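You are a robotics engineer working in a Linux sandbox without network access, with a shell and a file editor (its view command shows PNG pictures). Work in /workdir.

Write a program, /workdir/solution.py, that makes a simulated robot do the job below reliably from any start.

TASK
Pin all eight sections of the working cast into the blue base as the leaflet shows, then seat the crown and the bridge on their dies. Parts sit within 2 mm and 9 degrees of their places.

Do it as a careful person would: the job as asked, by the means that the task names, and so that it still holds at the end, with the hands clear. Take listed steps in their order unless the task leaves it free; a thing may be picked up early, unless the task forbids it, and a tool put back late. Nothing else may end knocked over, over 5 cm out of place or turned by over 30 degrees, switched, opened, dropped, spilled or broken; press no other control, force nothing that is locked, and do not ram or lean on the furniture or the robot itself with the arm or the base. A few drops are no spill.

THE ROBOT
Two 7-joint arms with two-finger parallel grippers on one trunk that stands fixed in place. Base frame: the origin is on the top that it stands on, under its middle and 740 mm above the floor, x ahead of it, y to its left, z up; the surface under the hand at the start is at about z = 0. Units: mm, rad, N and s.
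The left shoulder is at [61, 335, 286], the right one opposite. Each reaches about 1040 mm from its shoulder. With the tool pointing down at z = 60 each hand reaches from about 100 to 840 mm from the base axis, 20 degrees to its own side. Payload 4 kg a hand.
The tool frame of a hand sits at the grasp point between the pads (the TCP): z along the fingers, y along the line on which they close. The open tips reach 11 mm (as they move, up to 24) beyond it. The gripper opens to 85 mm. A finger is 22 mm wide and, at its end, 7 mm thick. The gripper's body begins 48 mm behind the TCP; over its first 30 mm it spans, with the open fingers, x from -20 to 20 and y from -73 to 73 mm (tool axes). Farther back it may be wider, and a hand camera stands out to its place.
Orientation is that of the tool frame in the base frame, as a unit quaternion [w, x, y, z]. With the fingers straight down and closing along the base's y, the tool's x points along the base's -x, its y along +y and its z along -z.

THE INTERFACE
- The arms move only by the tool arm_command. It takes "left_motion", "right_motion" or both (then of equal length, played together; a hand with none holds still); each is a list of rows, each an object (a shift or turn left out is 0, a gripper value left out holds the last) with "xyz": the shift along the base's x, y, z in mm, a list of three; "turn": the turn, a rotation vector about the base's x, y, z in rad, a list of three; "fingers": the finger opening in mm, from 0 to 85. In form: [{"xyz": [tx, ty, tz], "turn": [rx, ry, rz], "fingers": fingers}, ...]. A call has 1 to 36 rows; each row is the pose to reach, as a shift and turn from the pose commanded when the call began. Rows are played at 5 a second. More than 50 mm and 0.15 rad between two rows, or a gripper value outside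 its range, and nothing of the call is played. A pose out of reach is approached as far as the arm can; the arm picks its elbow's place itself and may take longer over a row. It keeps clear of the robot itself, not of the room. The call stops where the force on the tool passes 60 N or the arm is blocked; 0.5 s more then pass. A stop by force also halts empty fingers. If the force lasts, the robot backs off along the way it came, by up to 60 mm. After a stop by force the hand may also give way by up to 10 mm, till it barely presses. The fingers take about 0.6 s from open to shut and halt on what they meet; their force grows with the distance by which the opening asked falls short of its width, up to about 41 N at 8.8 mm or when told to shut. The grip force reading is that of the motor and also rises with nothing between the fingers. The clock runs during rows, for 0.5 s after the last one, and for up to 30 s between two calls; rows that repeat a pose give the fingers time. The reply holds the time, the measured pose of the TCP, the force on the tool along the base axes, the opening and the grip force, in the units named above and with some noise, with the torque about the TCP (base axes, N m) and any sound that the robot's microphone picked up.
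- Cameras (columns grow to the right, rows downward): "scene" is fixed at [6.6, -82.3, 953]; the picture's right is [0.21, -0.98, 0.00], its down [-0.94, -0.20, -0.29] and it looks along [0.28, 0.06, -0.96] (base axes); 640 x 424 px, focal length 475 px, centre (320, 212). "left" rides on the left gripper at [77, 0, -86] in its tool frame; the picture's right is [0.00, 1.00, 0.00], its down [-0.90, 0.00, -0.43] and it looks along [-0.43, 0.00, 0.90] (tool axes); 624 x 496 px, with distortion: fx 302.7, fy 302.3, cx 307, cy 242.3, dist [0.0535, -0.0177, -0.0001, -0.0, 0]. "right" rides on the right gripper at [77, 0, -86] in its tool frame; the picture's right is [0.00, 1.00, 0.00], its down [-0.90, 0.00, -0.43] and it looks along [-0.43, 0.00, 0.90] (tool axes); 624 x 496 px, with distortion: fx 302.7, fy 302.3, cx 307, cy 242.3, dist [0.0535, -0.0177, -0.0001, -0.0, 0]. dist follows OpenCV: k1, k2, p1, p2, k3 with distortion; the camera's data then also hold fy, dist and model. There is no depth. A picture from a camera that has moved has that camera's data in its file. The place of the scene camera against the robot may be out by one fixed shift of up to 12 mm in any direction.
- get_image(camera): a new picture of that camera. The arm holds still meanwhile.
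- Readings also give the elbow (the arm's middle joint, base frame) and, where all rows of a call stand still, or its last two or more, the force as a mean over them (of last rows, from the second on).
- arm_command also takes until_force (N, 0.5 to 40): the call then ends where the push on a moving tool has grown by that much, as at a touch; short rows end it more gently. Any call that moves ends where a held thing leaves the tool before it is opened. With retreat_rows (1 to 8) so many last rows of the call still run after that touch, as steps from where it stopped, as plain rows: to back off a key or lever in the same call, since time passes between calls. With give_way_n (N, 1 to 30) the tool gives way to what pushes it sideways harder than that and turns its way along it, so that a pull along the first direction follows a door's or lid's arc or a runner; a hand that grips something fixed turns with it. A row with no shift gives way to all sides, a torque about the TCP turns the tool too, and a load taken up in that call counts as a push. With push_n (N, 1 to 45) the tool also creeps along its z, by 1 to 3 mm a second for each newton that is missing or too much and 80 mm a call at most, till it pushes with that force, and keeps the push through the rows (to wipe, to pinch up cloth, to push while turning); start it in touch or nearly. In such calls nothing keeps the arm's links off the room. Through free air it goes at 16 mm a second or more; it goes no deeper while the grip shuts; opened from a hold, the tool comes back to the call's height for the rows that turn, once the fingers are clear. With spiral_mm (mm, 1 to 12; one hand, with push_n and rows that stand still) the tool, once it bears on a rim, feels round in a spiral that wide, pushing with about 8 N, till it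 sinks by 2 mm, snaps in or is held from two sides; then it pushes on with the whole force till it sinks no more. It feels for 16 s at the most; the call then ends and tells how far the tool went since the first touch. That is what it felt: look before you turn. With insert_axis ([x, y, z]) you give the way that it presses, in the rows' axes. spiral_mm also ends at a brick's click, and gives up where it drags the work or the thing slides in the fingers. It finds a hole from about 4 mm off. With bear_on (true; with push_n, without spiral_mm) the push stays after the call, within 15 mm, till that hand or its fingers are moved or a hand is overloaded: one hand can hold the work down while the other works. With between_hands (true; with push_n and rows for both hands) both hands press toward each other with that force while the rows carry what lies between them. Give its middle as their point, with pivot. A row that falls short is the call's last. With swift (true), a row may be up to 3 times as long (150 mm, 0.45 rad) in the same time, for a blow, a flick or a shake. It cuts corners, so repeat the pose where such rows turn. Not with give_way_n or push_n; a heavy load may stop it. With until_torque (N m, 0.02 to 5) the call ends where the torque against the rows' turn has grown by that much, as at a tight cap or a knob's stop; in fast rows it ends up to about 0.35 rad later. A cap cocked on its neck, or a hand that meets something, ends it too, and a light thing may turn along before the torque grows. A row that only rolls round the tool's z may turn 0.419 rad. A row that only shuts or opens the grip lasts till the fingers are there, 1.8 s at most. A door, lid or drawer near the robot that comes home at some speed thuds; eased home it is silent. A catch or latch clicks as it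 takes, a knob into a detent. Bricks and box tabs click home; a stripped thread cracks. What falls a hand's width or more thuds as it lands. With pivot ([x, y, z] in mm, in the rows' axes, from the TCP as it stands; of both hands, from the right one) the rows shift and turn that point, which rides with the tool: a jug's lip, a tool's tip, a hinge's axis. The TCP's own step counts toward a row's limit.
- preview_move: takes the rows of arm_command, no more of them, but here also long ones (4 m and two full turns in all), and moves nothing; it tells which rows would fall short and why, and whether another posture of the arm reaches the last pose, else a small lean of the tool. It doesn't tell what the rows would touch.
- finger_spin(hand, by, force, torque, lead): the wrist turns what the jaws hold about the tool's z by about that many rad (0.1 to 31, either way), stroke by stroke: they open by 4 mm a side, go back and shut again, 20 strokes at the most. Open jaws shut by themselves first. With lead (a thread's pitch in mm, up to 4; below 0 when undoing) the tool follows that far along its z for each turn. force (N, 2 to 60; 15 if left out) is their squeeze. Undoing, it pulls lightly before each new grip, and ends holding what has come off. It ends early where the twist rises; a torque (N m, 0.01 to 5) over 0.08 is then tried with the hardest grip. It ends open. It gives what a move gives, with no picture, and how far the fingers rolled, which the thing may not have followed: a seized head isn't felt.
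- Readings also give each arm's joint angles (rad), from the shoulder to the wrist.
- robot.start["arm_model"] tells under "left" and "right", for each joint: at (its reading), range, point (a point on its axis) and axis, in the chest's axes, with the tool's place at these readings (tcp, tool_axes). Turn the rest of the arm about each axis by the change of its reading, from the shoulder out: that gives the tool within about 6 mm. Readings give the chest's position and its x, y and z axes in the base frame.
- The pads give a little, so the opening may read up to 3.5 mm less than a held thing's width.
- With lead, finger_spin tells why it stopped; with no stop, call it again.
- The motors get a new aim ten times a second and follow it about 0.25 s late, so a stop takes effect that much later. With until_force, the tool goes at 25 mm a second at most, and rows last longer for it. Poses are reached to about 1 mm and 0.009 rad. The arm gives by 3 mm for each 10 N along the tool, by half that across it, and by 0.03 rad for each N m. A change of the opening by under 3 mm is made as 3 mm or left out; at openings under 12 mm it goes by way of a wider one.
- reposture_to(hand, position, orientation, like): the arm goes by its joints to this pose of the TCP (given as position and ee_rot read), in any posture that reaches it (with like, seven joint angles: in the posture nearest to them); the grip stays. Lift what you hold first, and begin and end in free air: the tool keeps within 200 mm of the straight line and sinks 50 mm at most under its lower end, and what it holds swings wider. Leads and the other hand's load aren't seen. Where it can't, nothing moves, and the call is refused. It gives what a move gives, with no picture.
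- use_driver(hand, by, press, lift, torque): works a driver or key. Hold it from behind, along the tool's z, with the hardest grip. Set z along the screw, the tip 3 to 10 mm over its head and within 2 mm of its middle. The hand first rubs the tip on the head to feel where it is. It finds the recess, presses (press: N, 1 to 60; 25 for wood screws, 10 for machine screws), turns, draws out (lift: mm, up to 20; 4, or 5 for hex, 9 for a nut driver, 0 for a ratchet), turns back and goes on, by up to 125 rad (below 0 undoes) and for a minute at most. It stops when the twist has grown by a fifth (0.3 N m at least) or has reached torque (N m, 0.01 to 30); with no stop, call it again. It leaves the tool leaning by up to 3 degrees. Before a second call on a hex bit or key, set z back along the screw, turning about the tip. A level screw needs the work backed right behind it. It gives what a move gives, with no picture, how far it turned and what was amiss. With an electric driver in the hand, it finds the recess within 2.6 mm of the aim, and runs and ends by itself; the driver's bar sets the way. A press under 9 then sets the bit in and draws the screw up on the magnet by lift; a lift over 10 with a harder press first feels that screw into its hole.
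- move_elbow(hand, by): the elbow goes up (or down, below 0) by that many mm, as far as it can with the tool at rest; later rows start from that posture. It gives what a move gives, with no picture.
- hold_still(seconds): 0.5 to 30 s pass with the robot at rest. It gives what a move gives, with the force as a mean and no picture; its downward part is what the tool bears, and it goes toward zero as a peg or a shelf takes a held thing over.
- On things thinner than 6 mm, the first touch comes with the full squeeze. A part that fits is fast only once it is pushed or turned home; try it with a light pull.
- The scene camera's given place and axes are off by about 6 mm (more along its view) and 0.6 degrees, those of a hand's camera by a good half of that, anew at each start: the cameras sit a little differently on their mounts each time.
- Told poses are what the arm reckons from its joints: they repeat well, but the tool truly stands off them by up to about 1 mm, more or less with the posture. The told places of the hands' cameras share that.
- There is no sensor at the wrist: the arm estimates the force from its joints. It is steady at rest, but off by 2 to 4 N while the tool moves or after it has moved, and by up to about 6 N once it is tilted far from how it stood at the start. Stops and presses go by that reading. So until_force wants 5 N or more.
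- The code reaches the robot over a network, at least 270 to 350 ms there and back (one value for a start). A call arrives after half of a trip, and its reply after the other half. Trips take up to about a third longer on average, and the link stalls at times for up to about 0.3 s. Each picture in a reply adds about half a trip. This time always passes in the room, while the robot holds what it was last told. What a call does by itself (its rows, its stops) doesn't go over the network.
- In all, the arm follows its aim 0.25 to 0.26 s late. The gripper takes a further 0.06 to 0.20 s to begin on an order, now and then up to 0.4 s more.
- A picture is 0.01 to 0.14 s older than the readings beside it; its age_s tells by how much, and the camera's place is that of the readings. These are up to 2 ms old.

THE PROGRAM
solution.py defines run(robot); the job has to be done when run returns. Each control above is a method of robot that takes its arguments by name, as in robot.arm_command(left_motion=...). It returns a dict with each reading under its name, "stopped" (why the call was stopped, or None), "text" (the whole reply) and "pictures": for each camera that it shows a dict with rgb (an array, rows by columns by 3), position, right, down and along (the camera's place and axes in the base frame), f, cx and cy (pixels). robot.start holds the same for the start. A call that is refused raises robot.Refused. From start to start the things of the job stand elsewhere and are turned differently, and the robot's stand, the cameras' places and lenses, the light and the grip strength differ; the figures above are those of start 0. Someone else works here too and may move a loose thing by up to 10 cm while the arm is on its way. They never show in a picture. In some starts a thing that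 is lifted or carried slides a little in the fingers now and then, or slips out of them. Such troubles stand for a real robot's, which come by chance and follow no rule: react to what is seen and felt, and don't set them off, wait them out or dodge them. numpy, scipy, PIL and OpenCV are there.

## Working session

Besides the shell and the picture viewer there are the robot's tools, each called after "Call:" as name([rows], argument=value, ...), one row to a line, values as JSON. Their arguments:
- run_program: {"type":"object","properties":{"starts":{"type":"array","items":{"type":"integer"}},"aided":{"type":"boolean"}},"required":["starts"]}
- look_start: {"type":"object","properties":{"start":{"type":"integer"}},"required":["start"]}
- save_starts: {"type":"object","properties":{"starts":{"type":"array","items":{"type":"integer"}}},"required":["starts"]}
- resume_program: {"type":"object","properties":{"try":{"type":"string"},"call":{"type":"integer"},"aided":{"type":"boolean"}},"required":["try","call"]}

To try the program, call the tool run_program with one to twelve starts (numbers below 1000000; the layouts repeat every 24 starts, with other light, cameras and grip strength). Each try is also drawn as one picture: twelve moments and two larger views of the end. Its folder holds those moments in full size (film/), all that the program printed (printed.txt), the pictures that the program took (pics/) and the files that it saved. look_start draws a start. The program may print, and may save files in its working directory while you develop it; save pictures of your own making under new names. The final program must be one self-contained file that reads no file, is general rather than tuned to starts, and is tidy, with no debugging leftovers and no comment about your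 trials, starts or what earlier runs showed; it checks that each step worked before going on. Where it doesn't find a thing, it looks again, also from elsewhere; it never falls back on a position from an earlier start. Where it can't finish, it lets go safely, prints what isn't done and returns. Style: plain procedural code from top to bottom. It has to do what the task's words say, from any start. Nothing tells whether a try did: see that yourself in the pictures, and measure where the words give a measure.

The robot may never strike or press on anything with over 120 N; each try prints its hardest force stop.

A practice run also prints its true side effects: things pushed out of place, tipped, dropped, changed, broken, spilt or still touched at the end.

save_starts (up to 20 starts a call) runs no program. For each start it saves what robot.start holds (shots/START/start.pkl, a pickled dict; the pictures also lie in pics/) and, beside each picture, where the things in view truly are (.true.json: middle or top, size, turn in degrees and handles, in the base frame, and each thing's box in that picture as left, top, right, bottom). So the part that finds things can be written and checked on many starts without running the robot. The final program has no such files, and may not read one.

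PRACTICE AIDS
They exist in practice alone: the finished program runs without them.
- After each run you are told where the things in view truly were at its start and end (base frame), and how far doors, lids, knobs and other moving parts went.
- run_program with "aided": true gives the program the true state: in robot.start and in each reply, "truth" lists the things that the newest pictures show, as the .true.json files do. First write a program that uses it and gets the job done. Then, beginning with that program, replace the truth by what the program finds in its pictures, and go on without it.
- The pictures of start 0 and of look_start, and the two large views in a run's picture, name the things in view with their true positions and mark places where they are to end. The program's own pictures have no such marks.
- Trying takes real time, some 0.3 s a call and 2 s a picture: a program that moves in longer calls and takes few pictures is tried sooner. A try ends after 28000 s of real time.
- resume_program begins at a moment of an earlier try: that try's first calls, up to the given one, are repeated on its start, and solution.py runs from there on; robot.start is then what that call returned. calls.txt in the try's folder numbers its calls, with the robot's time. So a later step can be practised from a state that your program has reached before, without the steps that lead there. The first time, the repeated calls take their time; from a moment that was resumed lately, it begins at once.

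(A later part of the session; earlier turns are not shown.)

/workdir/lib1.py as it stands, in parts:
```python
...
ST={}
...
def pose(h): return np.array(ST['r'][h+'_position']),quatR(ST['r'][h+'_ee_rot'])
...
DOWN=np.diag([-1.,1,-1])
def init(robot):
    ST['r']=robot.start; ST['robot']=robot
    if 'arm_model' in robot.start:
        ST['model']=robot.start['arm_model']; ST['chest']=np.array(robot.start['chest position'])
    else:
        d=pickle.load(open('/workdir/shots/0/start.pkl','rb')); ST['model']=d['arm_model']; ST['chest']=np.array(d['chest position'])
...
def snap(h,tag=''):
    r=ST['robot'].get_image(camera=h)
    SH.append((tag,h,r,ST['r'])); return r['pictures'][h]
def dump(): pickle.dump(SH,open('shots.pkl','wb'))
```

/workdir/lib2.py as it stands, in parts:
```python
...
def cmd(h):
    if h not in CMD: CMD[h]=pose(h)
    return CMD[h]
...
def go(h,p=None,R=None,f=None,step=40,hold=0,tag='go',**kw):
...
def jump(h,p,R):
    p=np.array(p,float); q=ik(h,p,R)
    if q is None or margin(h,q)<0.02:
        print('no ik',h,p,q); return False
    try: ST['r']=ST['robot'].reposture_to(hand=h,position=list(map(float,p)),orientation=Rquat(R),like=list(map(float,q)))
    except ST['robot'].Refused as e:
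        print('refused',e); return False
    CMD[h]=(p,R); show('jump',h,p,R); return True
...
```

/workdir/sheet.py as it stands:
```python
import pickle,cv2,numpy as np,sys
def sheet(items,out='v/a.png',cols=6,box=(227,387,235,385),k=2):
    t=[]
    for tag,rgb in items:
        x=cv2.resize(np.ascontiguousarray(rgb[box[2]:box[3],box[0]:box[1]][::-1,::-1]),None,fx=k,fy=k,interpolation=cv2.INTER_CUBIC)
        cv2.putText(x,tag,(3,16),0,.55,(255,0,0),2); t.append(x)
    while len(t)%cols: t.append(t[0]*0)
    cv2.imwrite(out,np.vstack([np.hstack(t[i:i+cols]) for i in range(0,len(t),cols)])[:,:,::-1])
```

```bash
cd /workdir && sed -e 's/stopped in row \([0-9]*\) ([a-z]* hand): the force on the tool changed by as much as was asked; the commanded pose now lies on the row.s line, as far along as the tool got/TOUCH\1/g' runs/011_start0/printed.txt | grep -E '^(=|at|shut|insert|   HEI|   q|open)|heard|left the' | cut -c1-170; python -c "
from sheet import *
S=pickle.load(open('runs/011_start0/shots.pkl','rb'))
sheet([(s[0],s[2]['pictures'][s[1]]['rgb']) for s in S[:40]],cols=8,box=(237,377,235,385),k=1.7)
sheet([(s[0],s[2]['pictures'][s[1]]['rgb']) for s in S[40:]],out='v/b.png',cols=8,box=(237,377,235,385),k=1.7)
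"
```

```text
===== two
at l [ 307.  -269.9   43.7] err [0.1 0.5 0. ] [-2  1  5]  t 44.3 F [0.9, 0.5, 1.3] gap 25.6 0.1 
shut l [ 307.1 -269.9   43.9] err [0.2 0.5 0.2] [0 0 5]  t 46.8 F [1.1, 0.4, 1.3] gap 14.5 20.5 
   q [ 0.61  0.85 -1.    1.5   0.74  1.21  1.46] [1.14 0.61 0.   1.53 0.   1.   2.05]
insert l [ 269.4 -131.6   87.9] err [ 0.4 -0.1  2.2] [ 0  0 -4]  t 66.8 F [0.8, 0.7, 5.9] gap 14.5 19.6 
   HEIGHT two 0.20000000000000284
open l [ 269.2 -131.6   87.8] err [ 0.2 -0.1  2.1] [ 0  2 -4]  t 69.0 F [0.9, -0.7, 1.5] gap 21.2 0.0 
===== molar
   q [ 0.45  0.26 -0.78  2.25  0.28  0.72  0.26] [1.11 0.18 0.   2.26 0.   0.7  0.58]
at l [183.   80.5  43.5] err [ 0.1  0.2 -0.2] [1 1 0]  t 80.3 F [2.2, -0.2, 0.8] gap 26.0 0.0 
shut l [183.2  80.5  43.7] err [0.3 0.2 0. ] [0 3 0]  t 82.8 F [2.2, -0.2, 0.7] gap 14.5 19.9 
   q [ 0.48  0.74 -1.02  1.72  0.71  1.1   1.35] [1.1  0.5  0.   1.74 0.   0.9  1.98]
insert l [263.2 -68.8  87.7] err [0.1 0.3 2. ] [ 2 -2  3] TOUCH8 t 96.6 F [0.4, 0.4, 1.7] gap 14.5 19.1 ["TOUCH8"]
   HEIGHT molar 0.0
open l [263.2 -68.8  87.6] err [ 0.   0.  -0.1] [ 2 -2  3]  t 98.9 F [0.4, 0.3, 1.3] gap 20.8 0.0 
===== three
   q [ 1.11  1.04 -0.49  0.74  0.42  1.43 -0.04] [1.26 0.99 0.   0.76 0.   1.39 0.14]
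at l [ 262.7 -301.1   44.3] err [ 0.3 -0.6  0.6] [-2  1 -1]  t 110.4 F [0.2, 0.1, 1.1] gap 25.6 0.1 
shut l [ 262.6 -300.8   43.8] err [ 0.2 -0.3  0.1] [ 0  3 -1]  t 113.3 F [-0.1, 0.3, 0.9] gap 15.5 18.6 
   q [ 0.59  0.67 -0.9   1.74  0.6   1.03  0.92] [1.16 0.49 0.   1.76 0.   0.89 1.47]
insert l [233.7 -76.8  87.8] err [-0.2 -0.9  2.1] [ 0  0 -4]  t 126.7 F [0.7, 0.6, 5.9] gap 15.5 19.3 
   HEIGHT three 0.09999999999999432
open l [233.6 -76.7  87.7] err [-0.3 -0.8  2. ] [ 0  0 -4]  t 129.0 F [0.8, 0.0, 1.5] gap 22.1 0.1 
===== inc
at r [183.4 132.4  43.3] err [-0.3 -0.1 -0.4] [-4 -1 -3]  t 162.4 F [-0.6, 0.5, -0.7] gap 25.6 0.0 
shut r [184.1 133.   43.9] err [0.4 0.5 0.2] [-2 -4 -4]  t 165.1 F [1.2, 1.6, -0.4] gap 18.9 18.5 
   q [ 0.89  0.18 -0.07  2.26  0.03  0.7   0.76] [ 0.95  0.18  0.    2.27 -0.    0.7   0.79]
insert r [ 219.9 -103.4   87.4] err [1.1 0.7 1.7] [ 0 -6 -4] TOUCH8 t 178.2 F [1.9, 0.0, -0.3] gap 18.9 18.0 ["TOUCH8"]
   HEIGHT inc -0.29999999999999716
open r [ 218.6 -103.9   87.1] err [-1.3 -0.5 -0.3] [-2  4 -4]  t 180.5 F [-0.7, -0.1, -0.8] gap 24.8 0.0 
===== blue
   q [ 1.19  0.62 -0.04  1.51  0.03  1.    0.21] [ 1.21  0.63  0.    1.51 -0.    1.01  0.24]
at r [238.6 149.5  43. ] err [-1.1 -0.4 -0.7] [-1 -1  2]  t 190.7 F [-0.7, 0.5, -0.6] gap 24.8 0.1 
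shut r [238.5 149.4  44.1] err [-1.2 -0.5  0.4] [-1 -1  0]  t 193.6 F [-0.8, 0.6, -0.4] gap 14.5 19.9 
insert r [ 240.1 -126.8   88.9] err [0.7 0.2 3.2] [2 1 3] TOUCH8 t 215.1 F [0.1, 1.5, -1.4] gap 14.5 19.9 ["TOUCH8"]
   HEIGHT blue 1.2000000000000028
open r [ 239.1 -126.9   88.9] err [-1.  -0.1  0. ] [2 1 1]  t 217.0 F [-0.3, 1.2, -1.8] gap 20.8 0.0 
===== green
at r [196.2 188.4  43.6] err [ 0.2  0.4 -0.1] [ 1  1 -4]  t 234.8 F [-0.5, -0.6, 0.1] gap 25.6 0.1 
shut r [196.1 188.5  43.9] err [0.1 0.5 0.2] [ 1  1 -4]  t 237.6 F [-0.7, -0.9, 0.0] gap 14.5 20.0 
insert r [ 247.3 -128.9  101.8] err [ 0.3  0.4 16.1] [-2  4  0] TOUCH3 t 257.8 F [-1.4, 1.2, -1.7] gap 14.5 19.5 ["TOUCH3"]
   HEIGHT green 14.099999999999994
open r [ 247.3 -129.   102.1] err [ 0.  -0.1  0.3] [-2  2  0]  t 260.1 F [-1.4, 0.9, -1.6] gap 20.8 0.1 
===== gap
at l [ 254.3 -249.6   43.7] err [-0.2 -0.5  0. ] [ 2 -1 -4]  t 296.1 F [0.3, -0.7, 0.8] gap 26.0 0.0 
shut l [ 254.3 -249.4   43.4] err [-0.2 -0.3 -0.3] [ 4 -1 -4]  t 298.7 F [0.2, -0.7, 0.9] gap 14.5 19.6 
   q [ 1.34  0.59  0.24  1.6  -0.17  0.98 -0.72] [ 1.19  0.59  0.    1.58  0.    0.97 -0.86]
insert l [ 242.1 -127.6   96.8] err [ 0.4 -0.  11.1] [-4  3  1] TOUCH6 t 311.7 F [1.0, -0.4, 0.4] gap 14.7 19.6 ["TOUCH6"]
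   HEIGHT gap 9.099999999999994
open l [ 241.3 -128.1   97.3] err [-0.8 -0.5  0.5] [-6  3  1]  t 314.1 F [1.3, -0.9, 0.6] gap 20.8 0.2 
===== red
   q [ 1.13  0.8  -0.05  1.17  0.04  1.18  0.21] [1.16 0.8  0.   1.17 0.   1.18 0.24]
at l [ 296.1 -211.5   44.3] err [-0.5 -0.2  0.6] [ 2 -1  1]  t 324.6 F [1.7, 0.3, 1.3] gap 25.6 0.0 
shut l [ 296.1 -211.5   44.5] err [-0.5 -0.2  0.8] [ 0 -3  2]  t 327.3 F [1.6, 0.4, 1.4] gap 14.5 20.3 
   q [ 0.8   0.55 -0.47  1.74  0.3   0.93  1.57] [1.12 0.49 0.   1.76 0.   0.89 1.84]
insert l [251.1 -70.6  94.9] err [-0.3 -0.5  9.2] [1 6 4] TOUCH7 t 341.1 F [0.4, -0.2, 1.7] gap 14.5 19.1 ["TOUCH7"]
   HEIGHT red 7.200000000000003
open l [251.1 -70.4  94.6] err [ 0.   0.2 -0.3] [ 2 -2  4]  t 342.9 F [0.6, 0.0, 0.5] gap 20.8 0.0 
===== bridge
   q [ 1.19  0.73 -0.07  1.31  0.05  1.1   0.13] [1.23 0.72 0.   1.31 0.   1.1  0.17]
at l [ 245.2 -197.3   53.2] err [-0.3  0.6  0. ] [-2  1 -1]  t 354.3 F [0.2, 0.4, 1.2] gap 25.6 0.2 
shut l [ 245.2 -197.1   53. ] err [-0.3  0.8 -0.2] [ 0  3 -1]  t 357.0 F [0.3, 0.3, 1.2] gap 12.0 17.6 
   q [ 1.33  0.59  0.23  1.59 -0.15  0.99 -0.73] [ 1.19  0.59  0.    1.58  0.    0.97 -0.86]
insert l [ 243.  -127.2  105.8] err [ 0.2 -0.1  6.1] [-2 -2 -3] TOUCH9 t 370.5 F [-0.3, -0.7, 2.0] gap 12.0 17.6 ["TOUCH9"]
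   HEIGHT bridge 3.0999999999999943
open l [ 243.1 -127.   105.8] err [0.1 0.2 0. ] [-2 -2 -3]  t 372.4 F [-0.1, -0.2, 1.2] gap 18.1 0.1 
===== crown
   q [ 0.82  0.21 -0.12  2.22  0.03  0.71  0.74] [0.93 0.21 0.   2.23 0.   0.71 0.76]
at l [232.3  97.4  52.7] err [-0.9  1.1 -0.5] [-1  4  0]  t 382.0 F [0.5, 1.2, 0.2] gap 26.0 0.2 
shut l [232.4  97.1  52.9] err [-0.8  0.8 -0.3] [-1  4  0]  t 384.5 F [0.5, 1.3, 0.2] gap 11.5 18.1 
   q [ 0.86  0.53 -0.38  1.74  0.24  0.92  1.62] [1.12 0.49 0.   1.76 0.   0.89 1.84]
insert l [251.7 -70.1 103.1] err [0.3 0.  3.4] [2 0 4] TOUCH9 t 398.3 F [0.6, -0.2, 1.6] gap 11.5 18.6 ["TOUCH9"]
   HEIGHT crown 0.3999999999999915
open l [251.7 -70.1 103. ] err [ 0.   0.  -0.1] [2 0 4]  t 400.2 F [0.4, -0.1, 0.8] gap 18.1 0.2 
```

View /workdir/v/a.png

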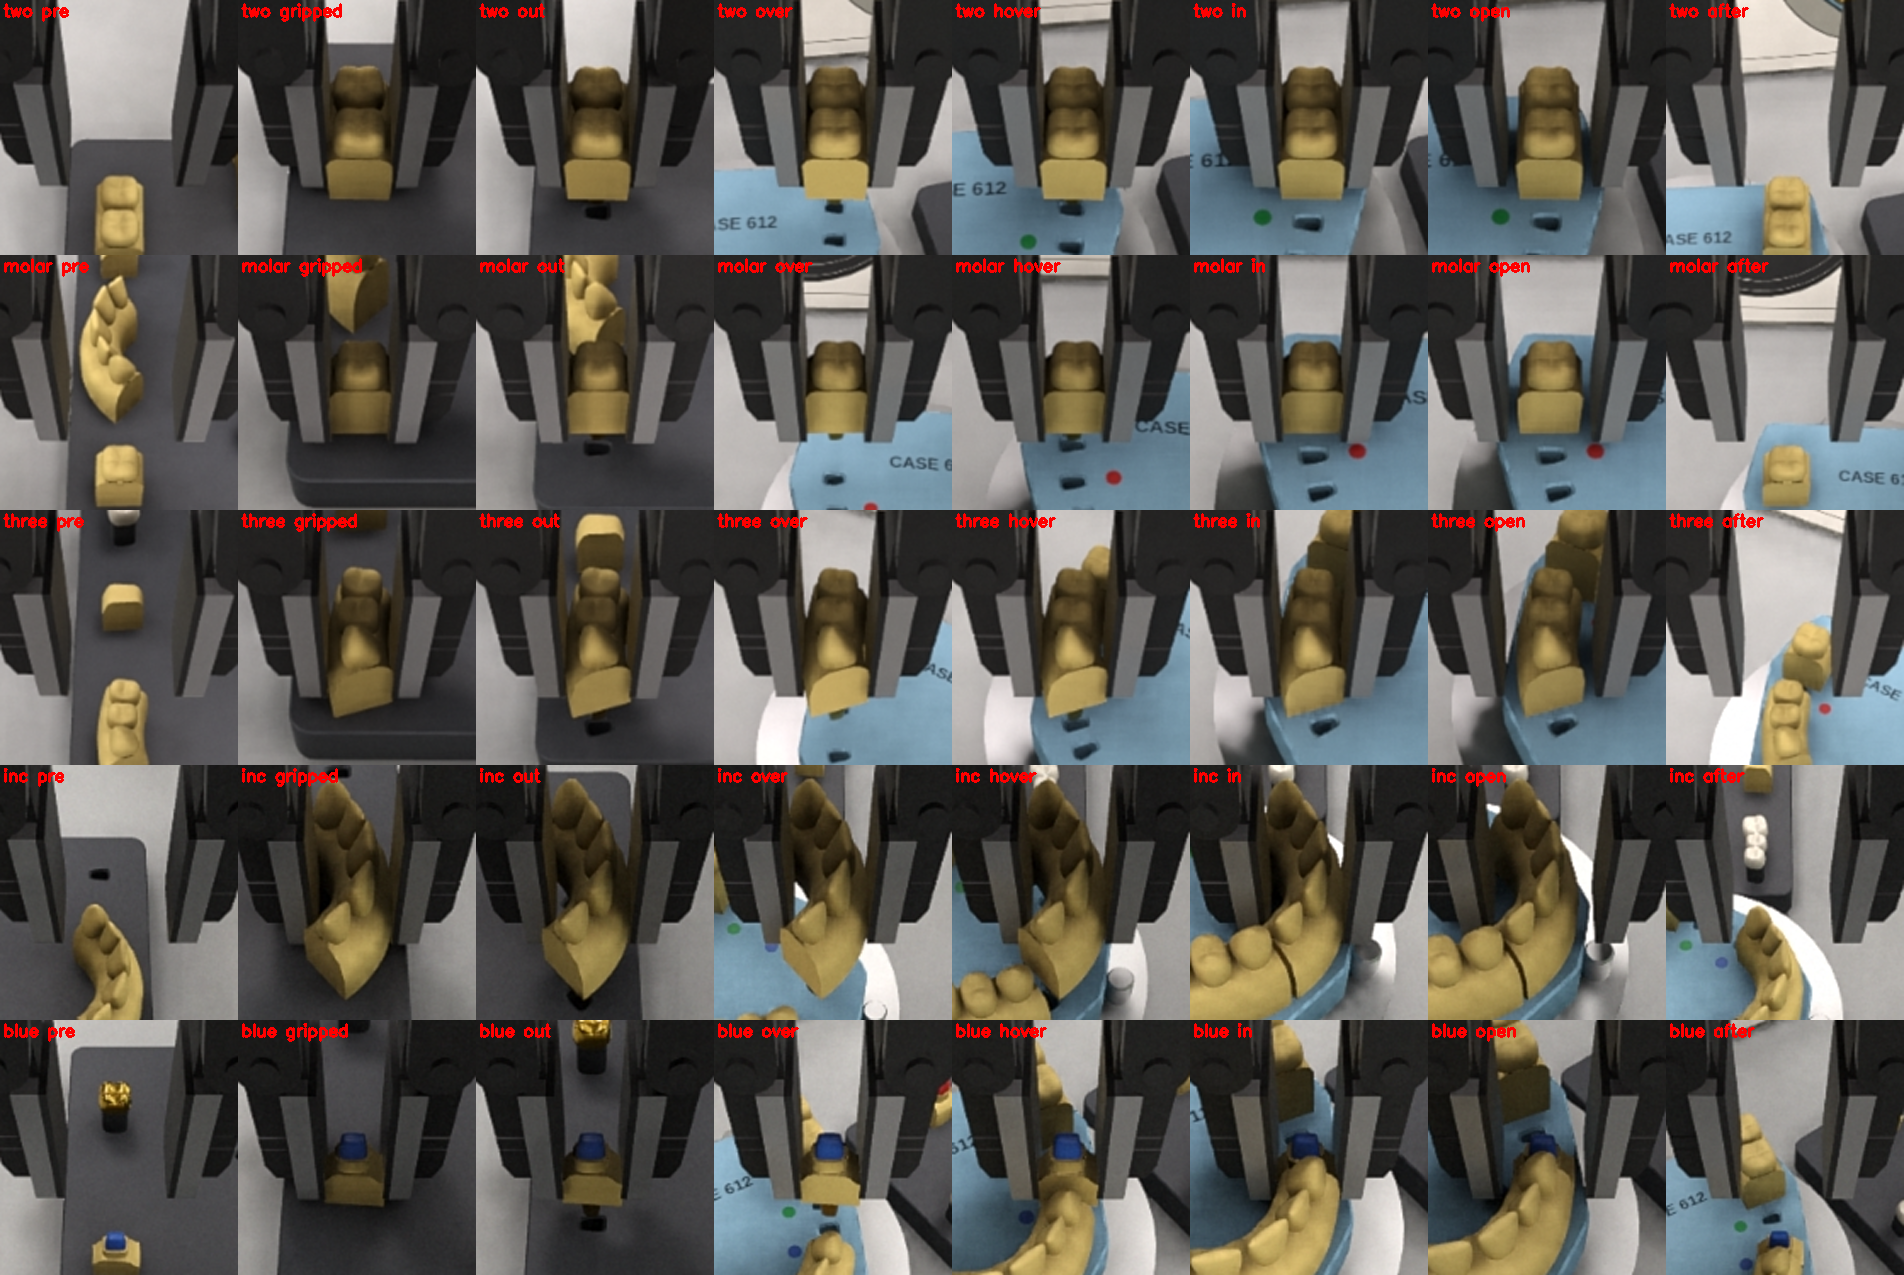

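View /workdir/v/b.png

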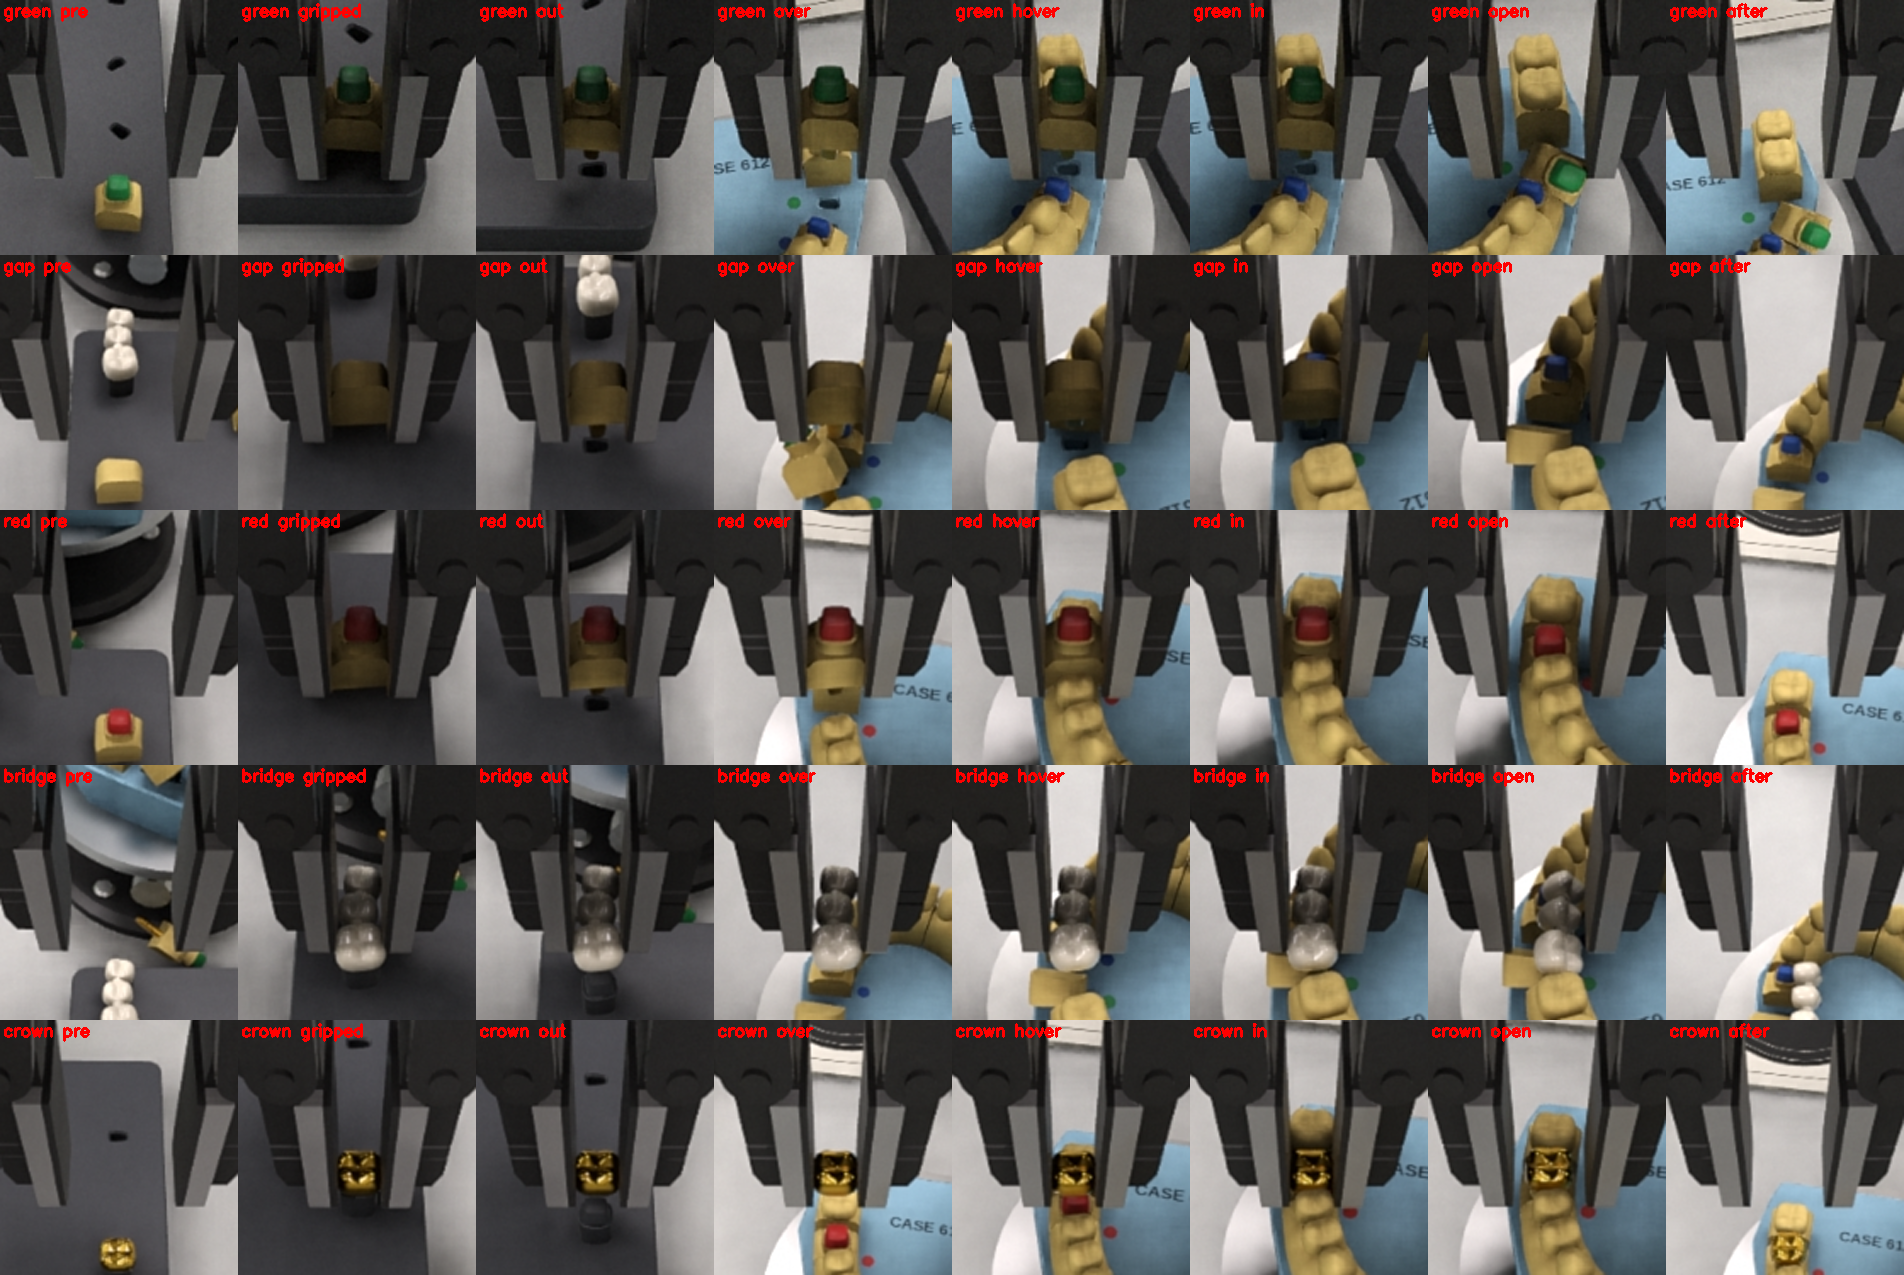

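```bash
cd /workdir && python -c "
import cv2,numpy as np
ims=[cv2.resize(cv2.imread(f'shots/{i}/pics/000_scene.png'),(400,265),interpolation=cv2.INTER_AREA) for i in range(24)]
for i,m in enumerate(ims): cv2.putText(m,str(i),(3,20),0,.7,(0,0,255),2)
ims.append(ims[0]*0)
cv2.imwrite('v/a.png',np.vstack([np.hstack(ims[i:i+5]) for i in range(0,25,5)]))
"; python - <<'EOF'
import json,glob,pickle
for i in range(24):
    T={}
    for f in glob.glob(f'/workdir/shots/{i}/pics/*.true.json'):
        d=json.load(open(f)); d=d if isinstance(d,list) else d.get('things',d)
        for t in d: T[(t['name'],tuple(t['centre']))]=t
    s=pickle.load(open(f'/workdir/shots/{i}/start.pkl','rb'))
    print(i,[(k[0][:6],[round(x) for x in k[1]],round(t['yaw'])) for k,t in T.items() if k[0] in('die holder','leaflet')],[round(x) for x in s['left_position']],[round(x) for x in s['right_position']],s['chest position'])
EOF
```

```text
0 [('leafle', [489, -43, 133], -87), ('die ho', [278, -245, 17], -80), ('die ho', [213, 129, 17], -97)] [447, 106, 324] [374, -268, 363] [-0.1, -0.1, 285.8]
1 [('leafle', [495, 172, 133], -94), ('die ho', [235, 365, 17], -54), ('die ho', [123, 1, 17], -96)] [426, 478, 277] [374, 41, 305] [-0.0, -0.0, 285.8]
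2 [('leafle', [435, -204, 133], -80), ('die ho', [217, -396, 17], -91)] [459, -16, 371] [354, -462, 367] [0.1, 0.0, 285.9]
3 [('leafle', [393, -213, 133], -91)] [457, -48, 371] [421, -624, 304] [0.0, 0.1, 285.9]
4 [('leafle', [383, -87, 133], -58), ('die ho', [335, -394, 17], -10)] [454, -69, 371] [346, -523, 359] [-0.2, -0.0, 285.9]
5 [('leafle', [332, 23, 133], -38), ('die ho', [254, -342, 17], -40)] [455, -69, 370] [425, -511, 323] [-0.1, -0.1, 285.8]
6 [('leafle', [461, -131, 133], -99), ('die ho', [213, 115, 17], -101)] [437, 144, 322] [497, -220, 288] [-0.1, -0.0, 285.7]
7 [('leafle', [388, -32, 133], -45), ('die ho', [408, -336, 17], -31)] [452, -83, 364] [436, -482, 267] [0.0, -0.1, 285.7]
8 [('leafle', [466, -237, 133], -87), ('die ho', [263, -364, 17], -114), ('die ho', [202, -65, 17], -73)] [456, -59, 370] [511, -532, 270] [0.2, -0.1, 285.7]
9 [('leafle', [434, -195, 133], -99), ('die ho', [192, -407, 17], -87)] [536, -90, 287] [403, -448, 322] [-0.1, 0.1, 285.8]
10 [('leafle', [460, -234, 133], -97), ('die ho', [248, -430, 17], -68), ('die ho', [248, -27, 17], -71)] [459, -28, 371] [475, -543, 317] [0.0, 0.1, 285.9]
11 [('leafle', [379, -29, 133], -47), ('die ho', [270, -406, 17], -11)] [460, -24, 371] [418, -468, 280] [0.1, 0.0, 286.0]
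12 [('leafle', [422, -30, 133], -43), ('die ho', [277, -312, 17], -9)] [457, -44, 371] [378, -580, 351] [0.0, -0.0, 285.6]
13 [('leafle', [467, -238, 133], -93), ('die ho', [244, -413, 17], -89), ('die ho', [240, -44, 17], -117)] [542, -37, 282] [437, -479, 316] [-0.0, 0.2, 285.8]
14 [('leafle', [458, -199, 133], -89), ('die ho', [221, 62, 17], -83), ('die ho', [207, -309, 17], -126)] [459, 22, 371] [426, -495, 354] [0.0, -0.0, 285.8]
15 [('leafle', [490, -189, 133], -93), ('die ho', [308, -395, 17], -96), ('die ho', [146, -95, 17], -100)] [452, -85, 318] [350, -466, 360] [-0.1, 0.1, 285.9]
16 [('leafle', [367, -19, 133], -48), ('die ho', [365, -301, 17], -13)] [459, -29, 371] [412, -630, 268] [-0.0, -0.1, 285.8]
17 [('leafle', [465, -47, 133], -105), ('die ho', [176, -249, 17], -101)] [459, 24, 371] [400, -368, 319] [0.1, 0.1, 285.7]
18 [('leafle', [477, 187, 133], -81), ('die ho', [215, 56, 17], -120), ('die ho', [271, 430, 17], -76)] [400, 452, 334] [370, 64, 241] [-0.1, -0.1, 285.7]
19 [('leafle', [491, 9, 133], -93)] [542, 27, 299] [462, -571, 336] [-0.0, 0.1, 285.7]
20 [('leafle', [484, 153, 133], -85), ('die ho', [277, 373, 17], -73), ('die ho', [168, 13, 17], -94)] [386, 478, 336] [374, 38, 359] [-0.0, 0.0, 285.6]
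21 [('leafle', [468, -200, 133], -90), ('die ho', [282, -365, 17], -115)] [459, -25, 371] [441, -610, 301] [-0.0, -0.2, 285.7]
22 [('leafle', [510, 144, 133], -89), ('die ho', [295, 392, 17], -121), ('die ho', [149, 48, 17], -90)] [356, 516, 340] [374, 48, 317] [0.0, 0.1, 285.9]
23 [('leafle', [381, 7, 133], -37), ('die ho', [403, -346, 17], -53)] [540, -62, 289] [437, -461, 300] [0.1, -0.1, 285.7]
```

View /workdir/v/a.png

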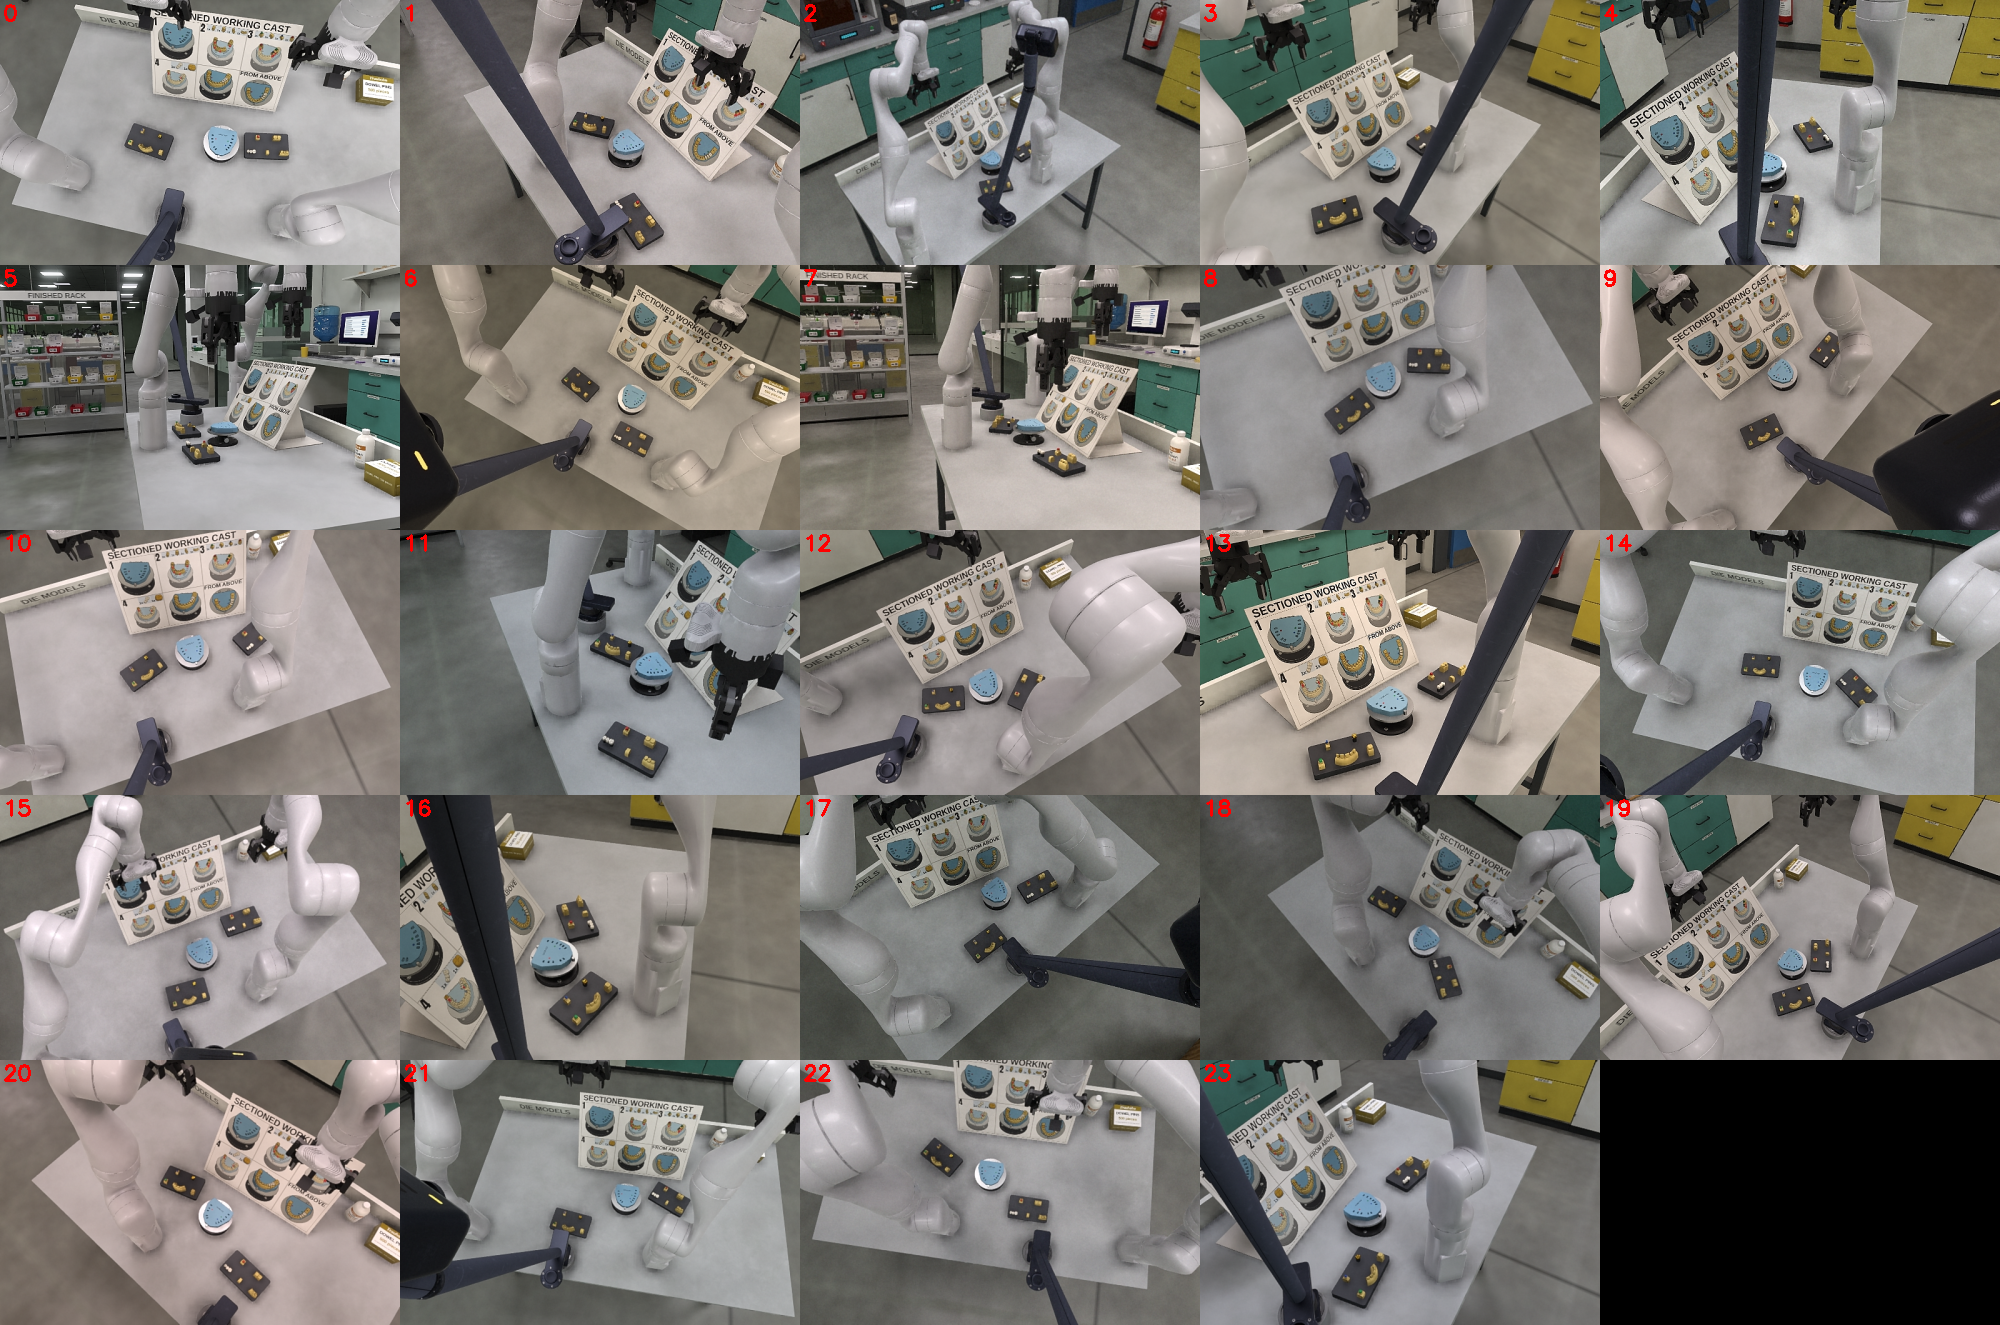

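```bash
cd /workdir && cat > e7.py <<'EOF'
def show(tag,h,p,R):
    r=ST['r']; print(tag,h[0],np.round(pose(h)[0]-p),r['stopped'] or '',r['clock'],end='; ')
def run(robot):
    init(robot)
    todo=['left','right'] if pose('left')[0][1]+pose('right')[0][1]<0 else ['right','left']
    for h in todo: go(h,cmd(h)[0]*[1,1,0]+[0,0,380])
    for h in todo: jump(h,[250,170 if h=='left' else -170,420],DOWN)
    snap('left','survey'); snap('right','survey'); snap('scene','survey')
    dump()
EOF
cat lib1.py lib2.py e7.py > solution.py
```

```text
(no output)
```

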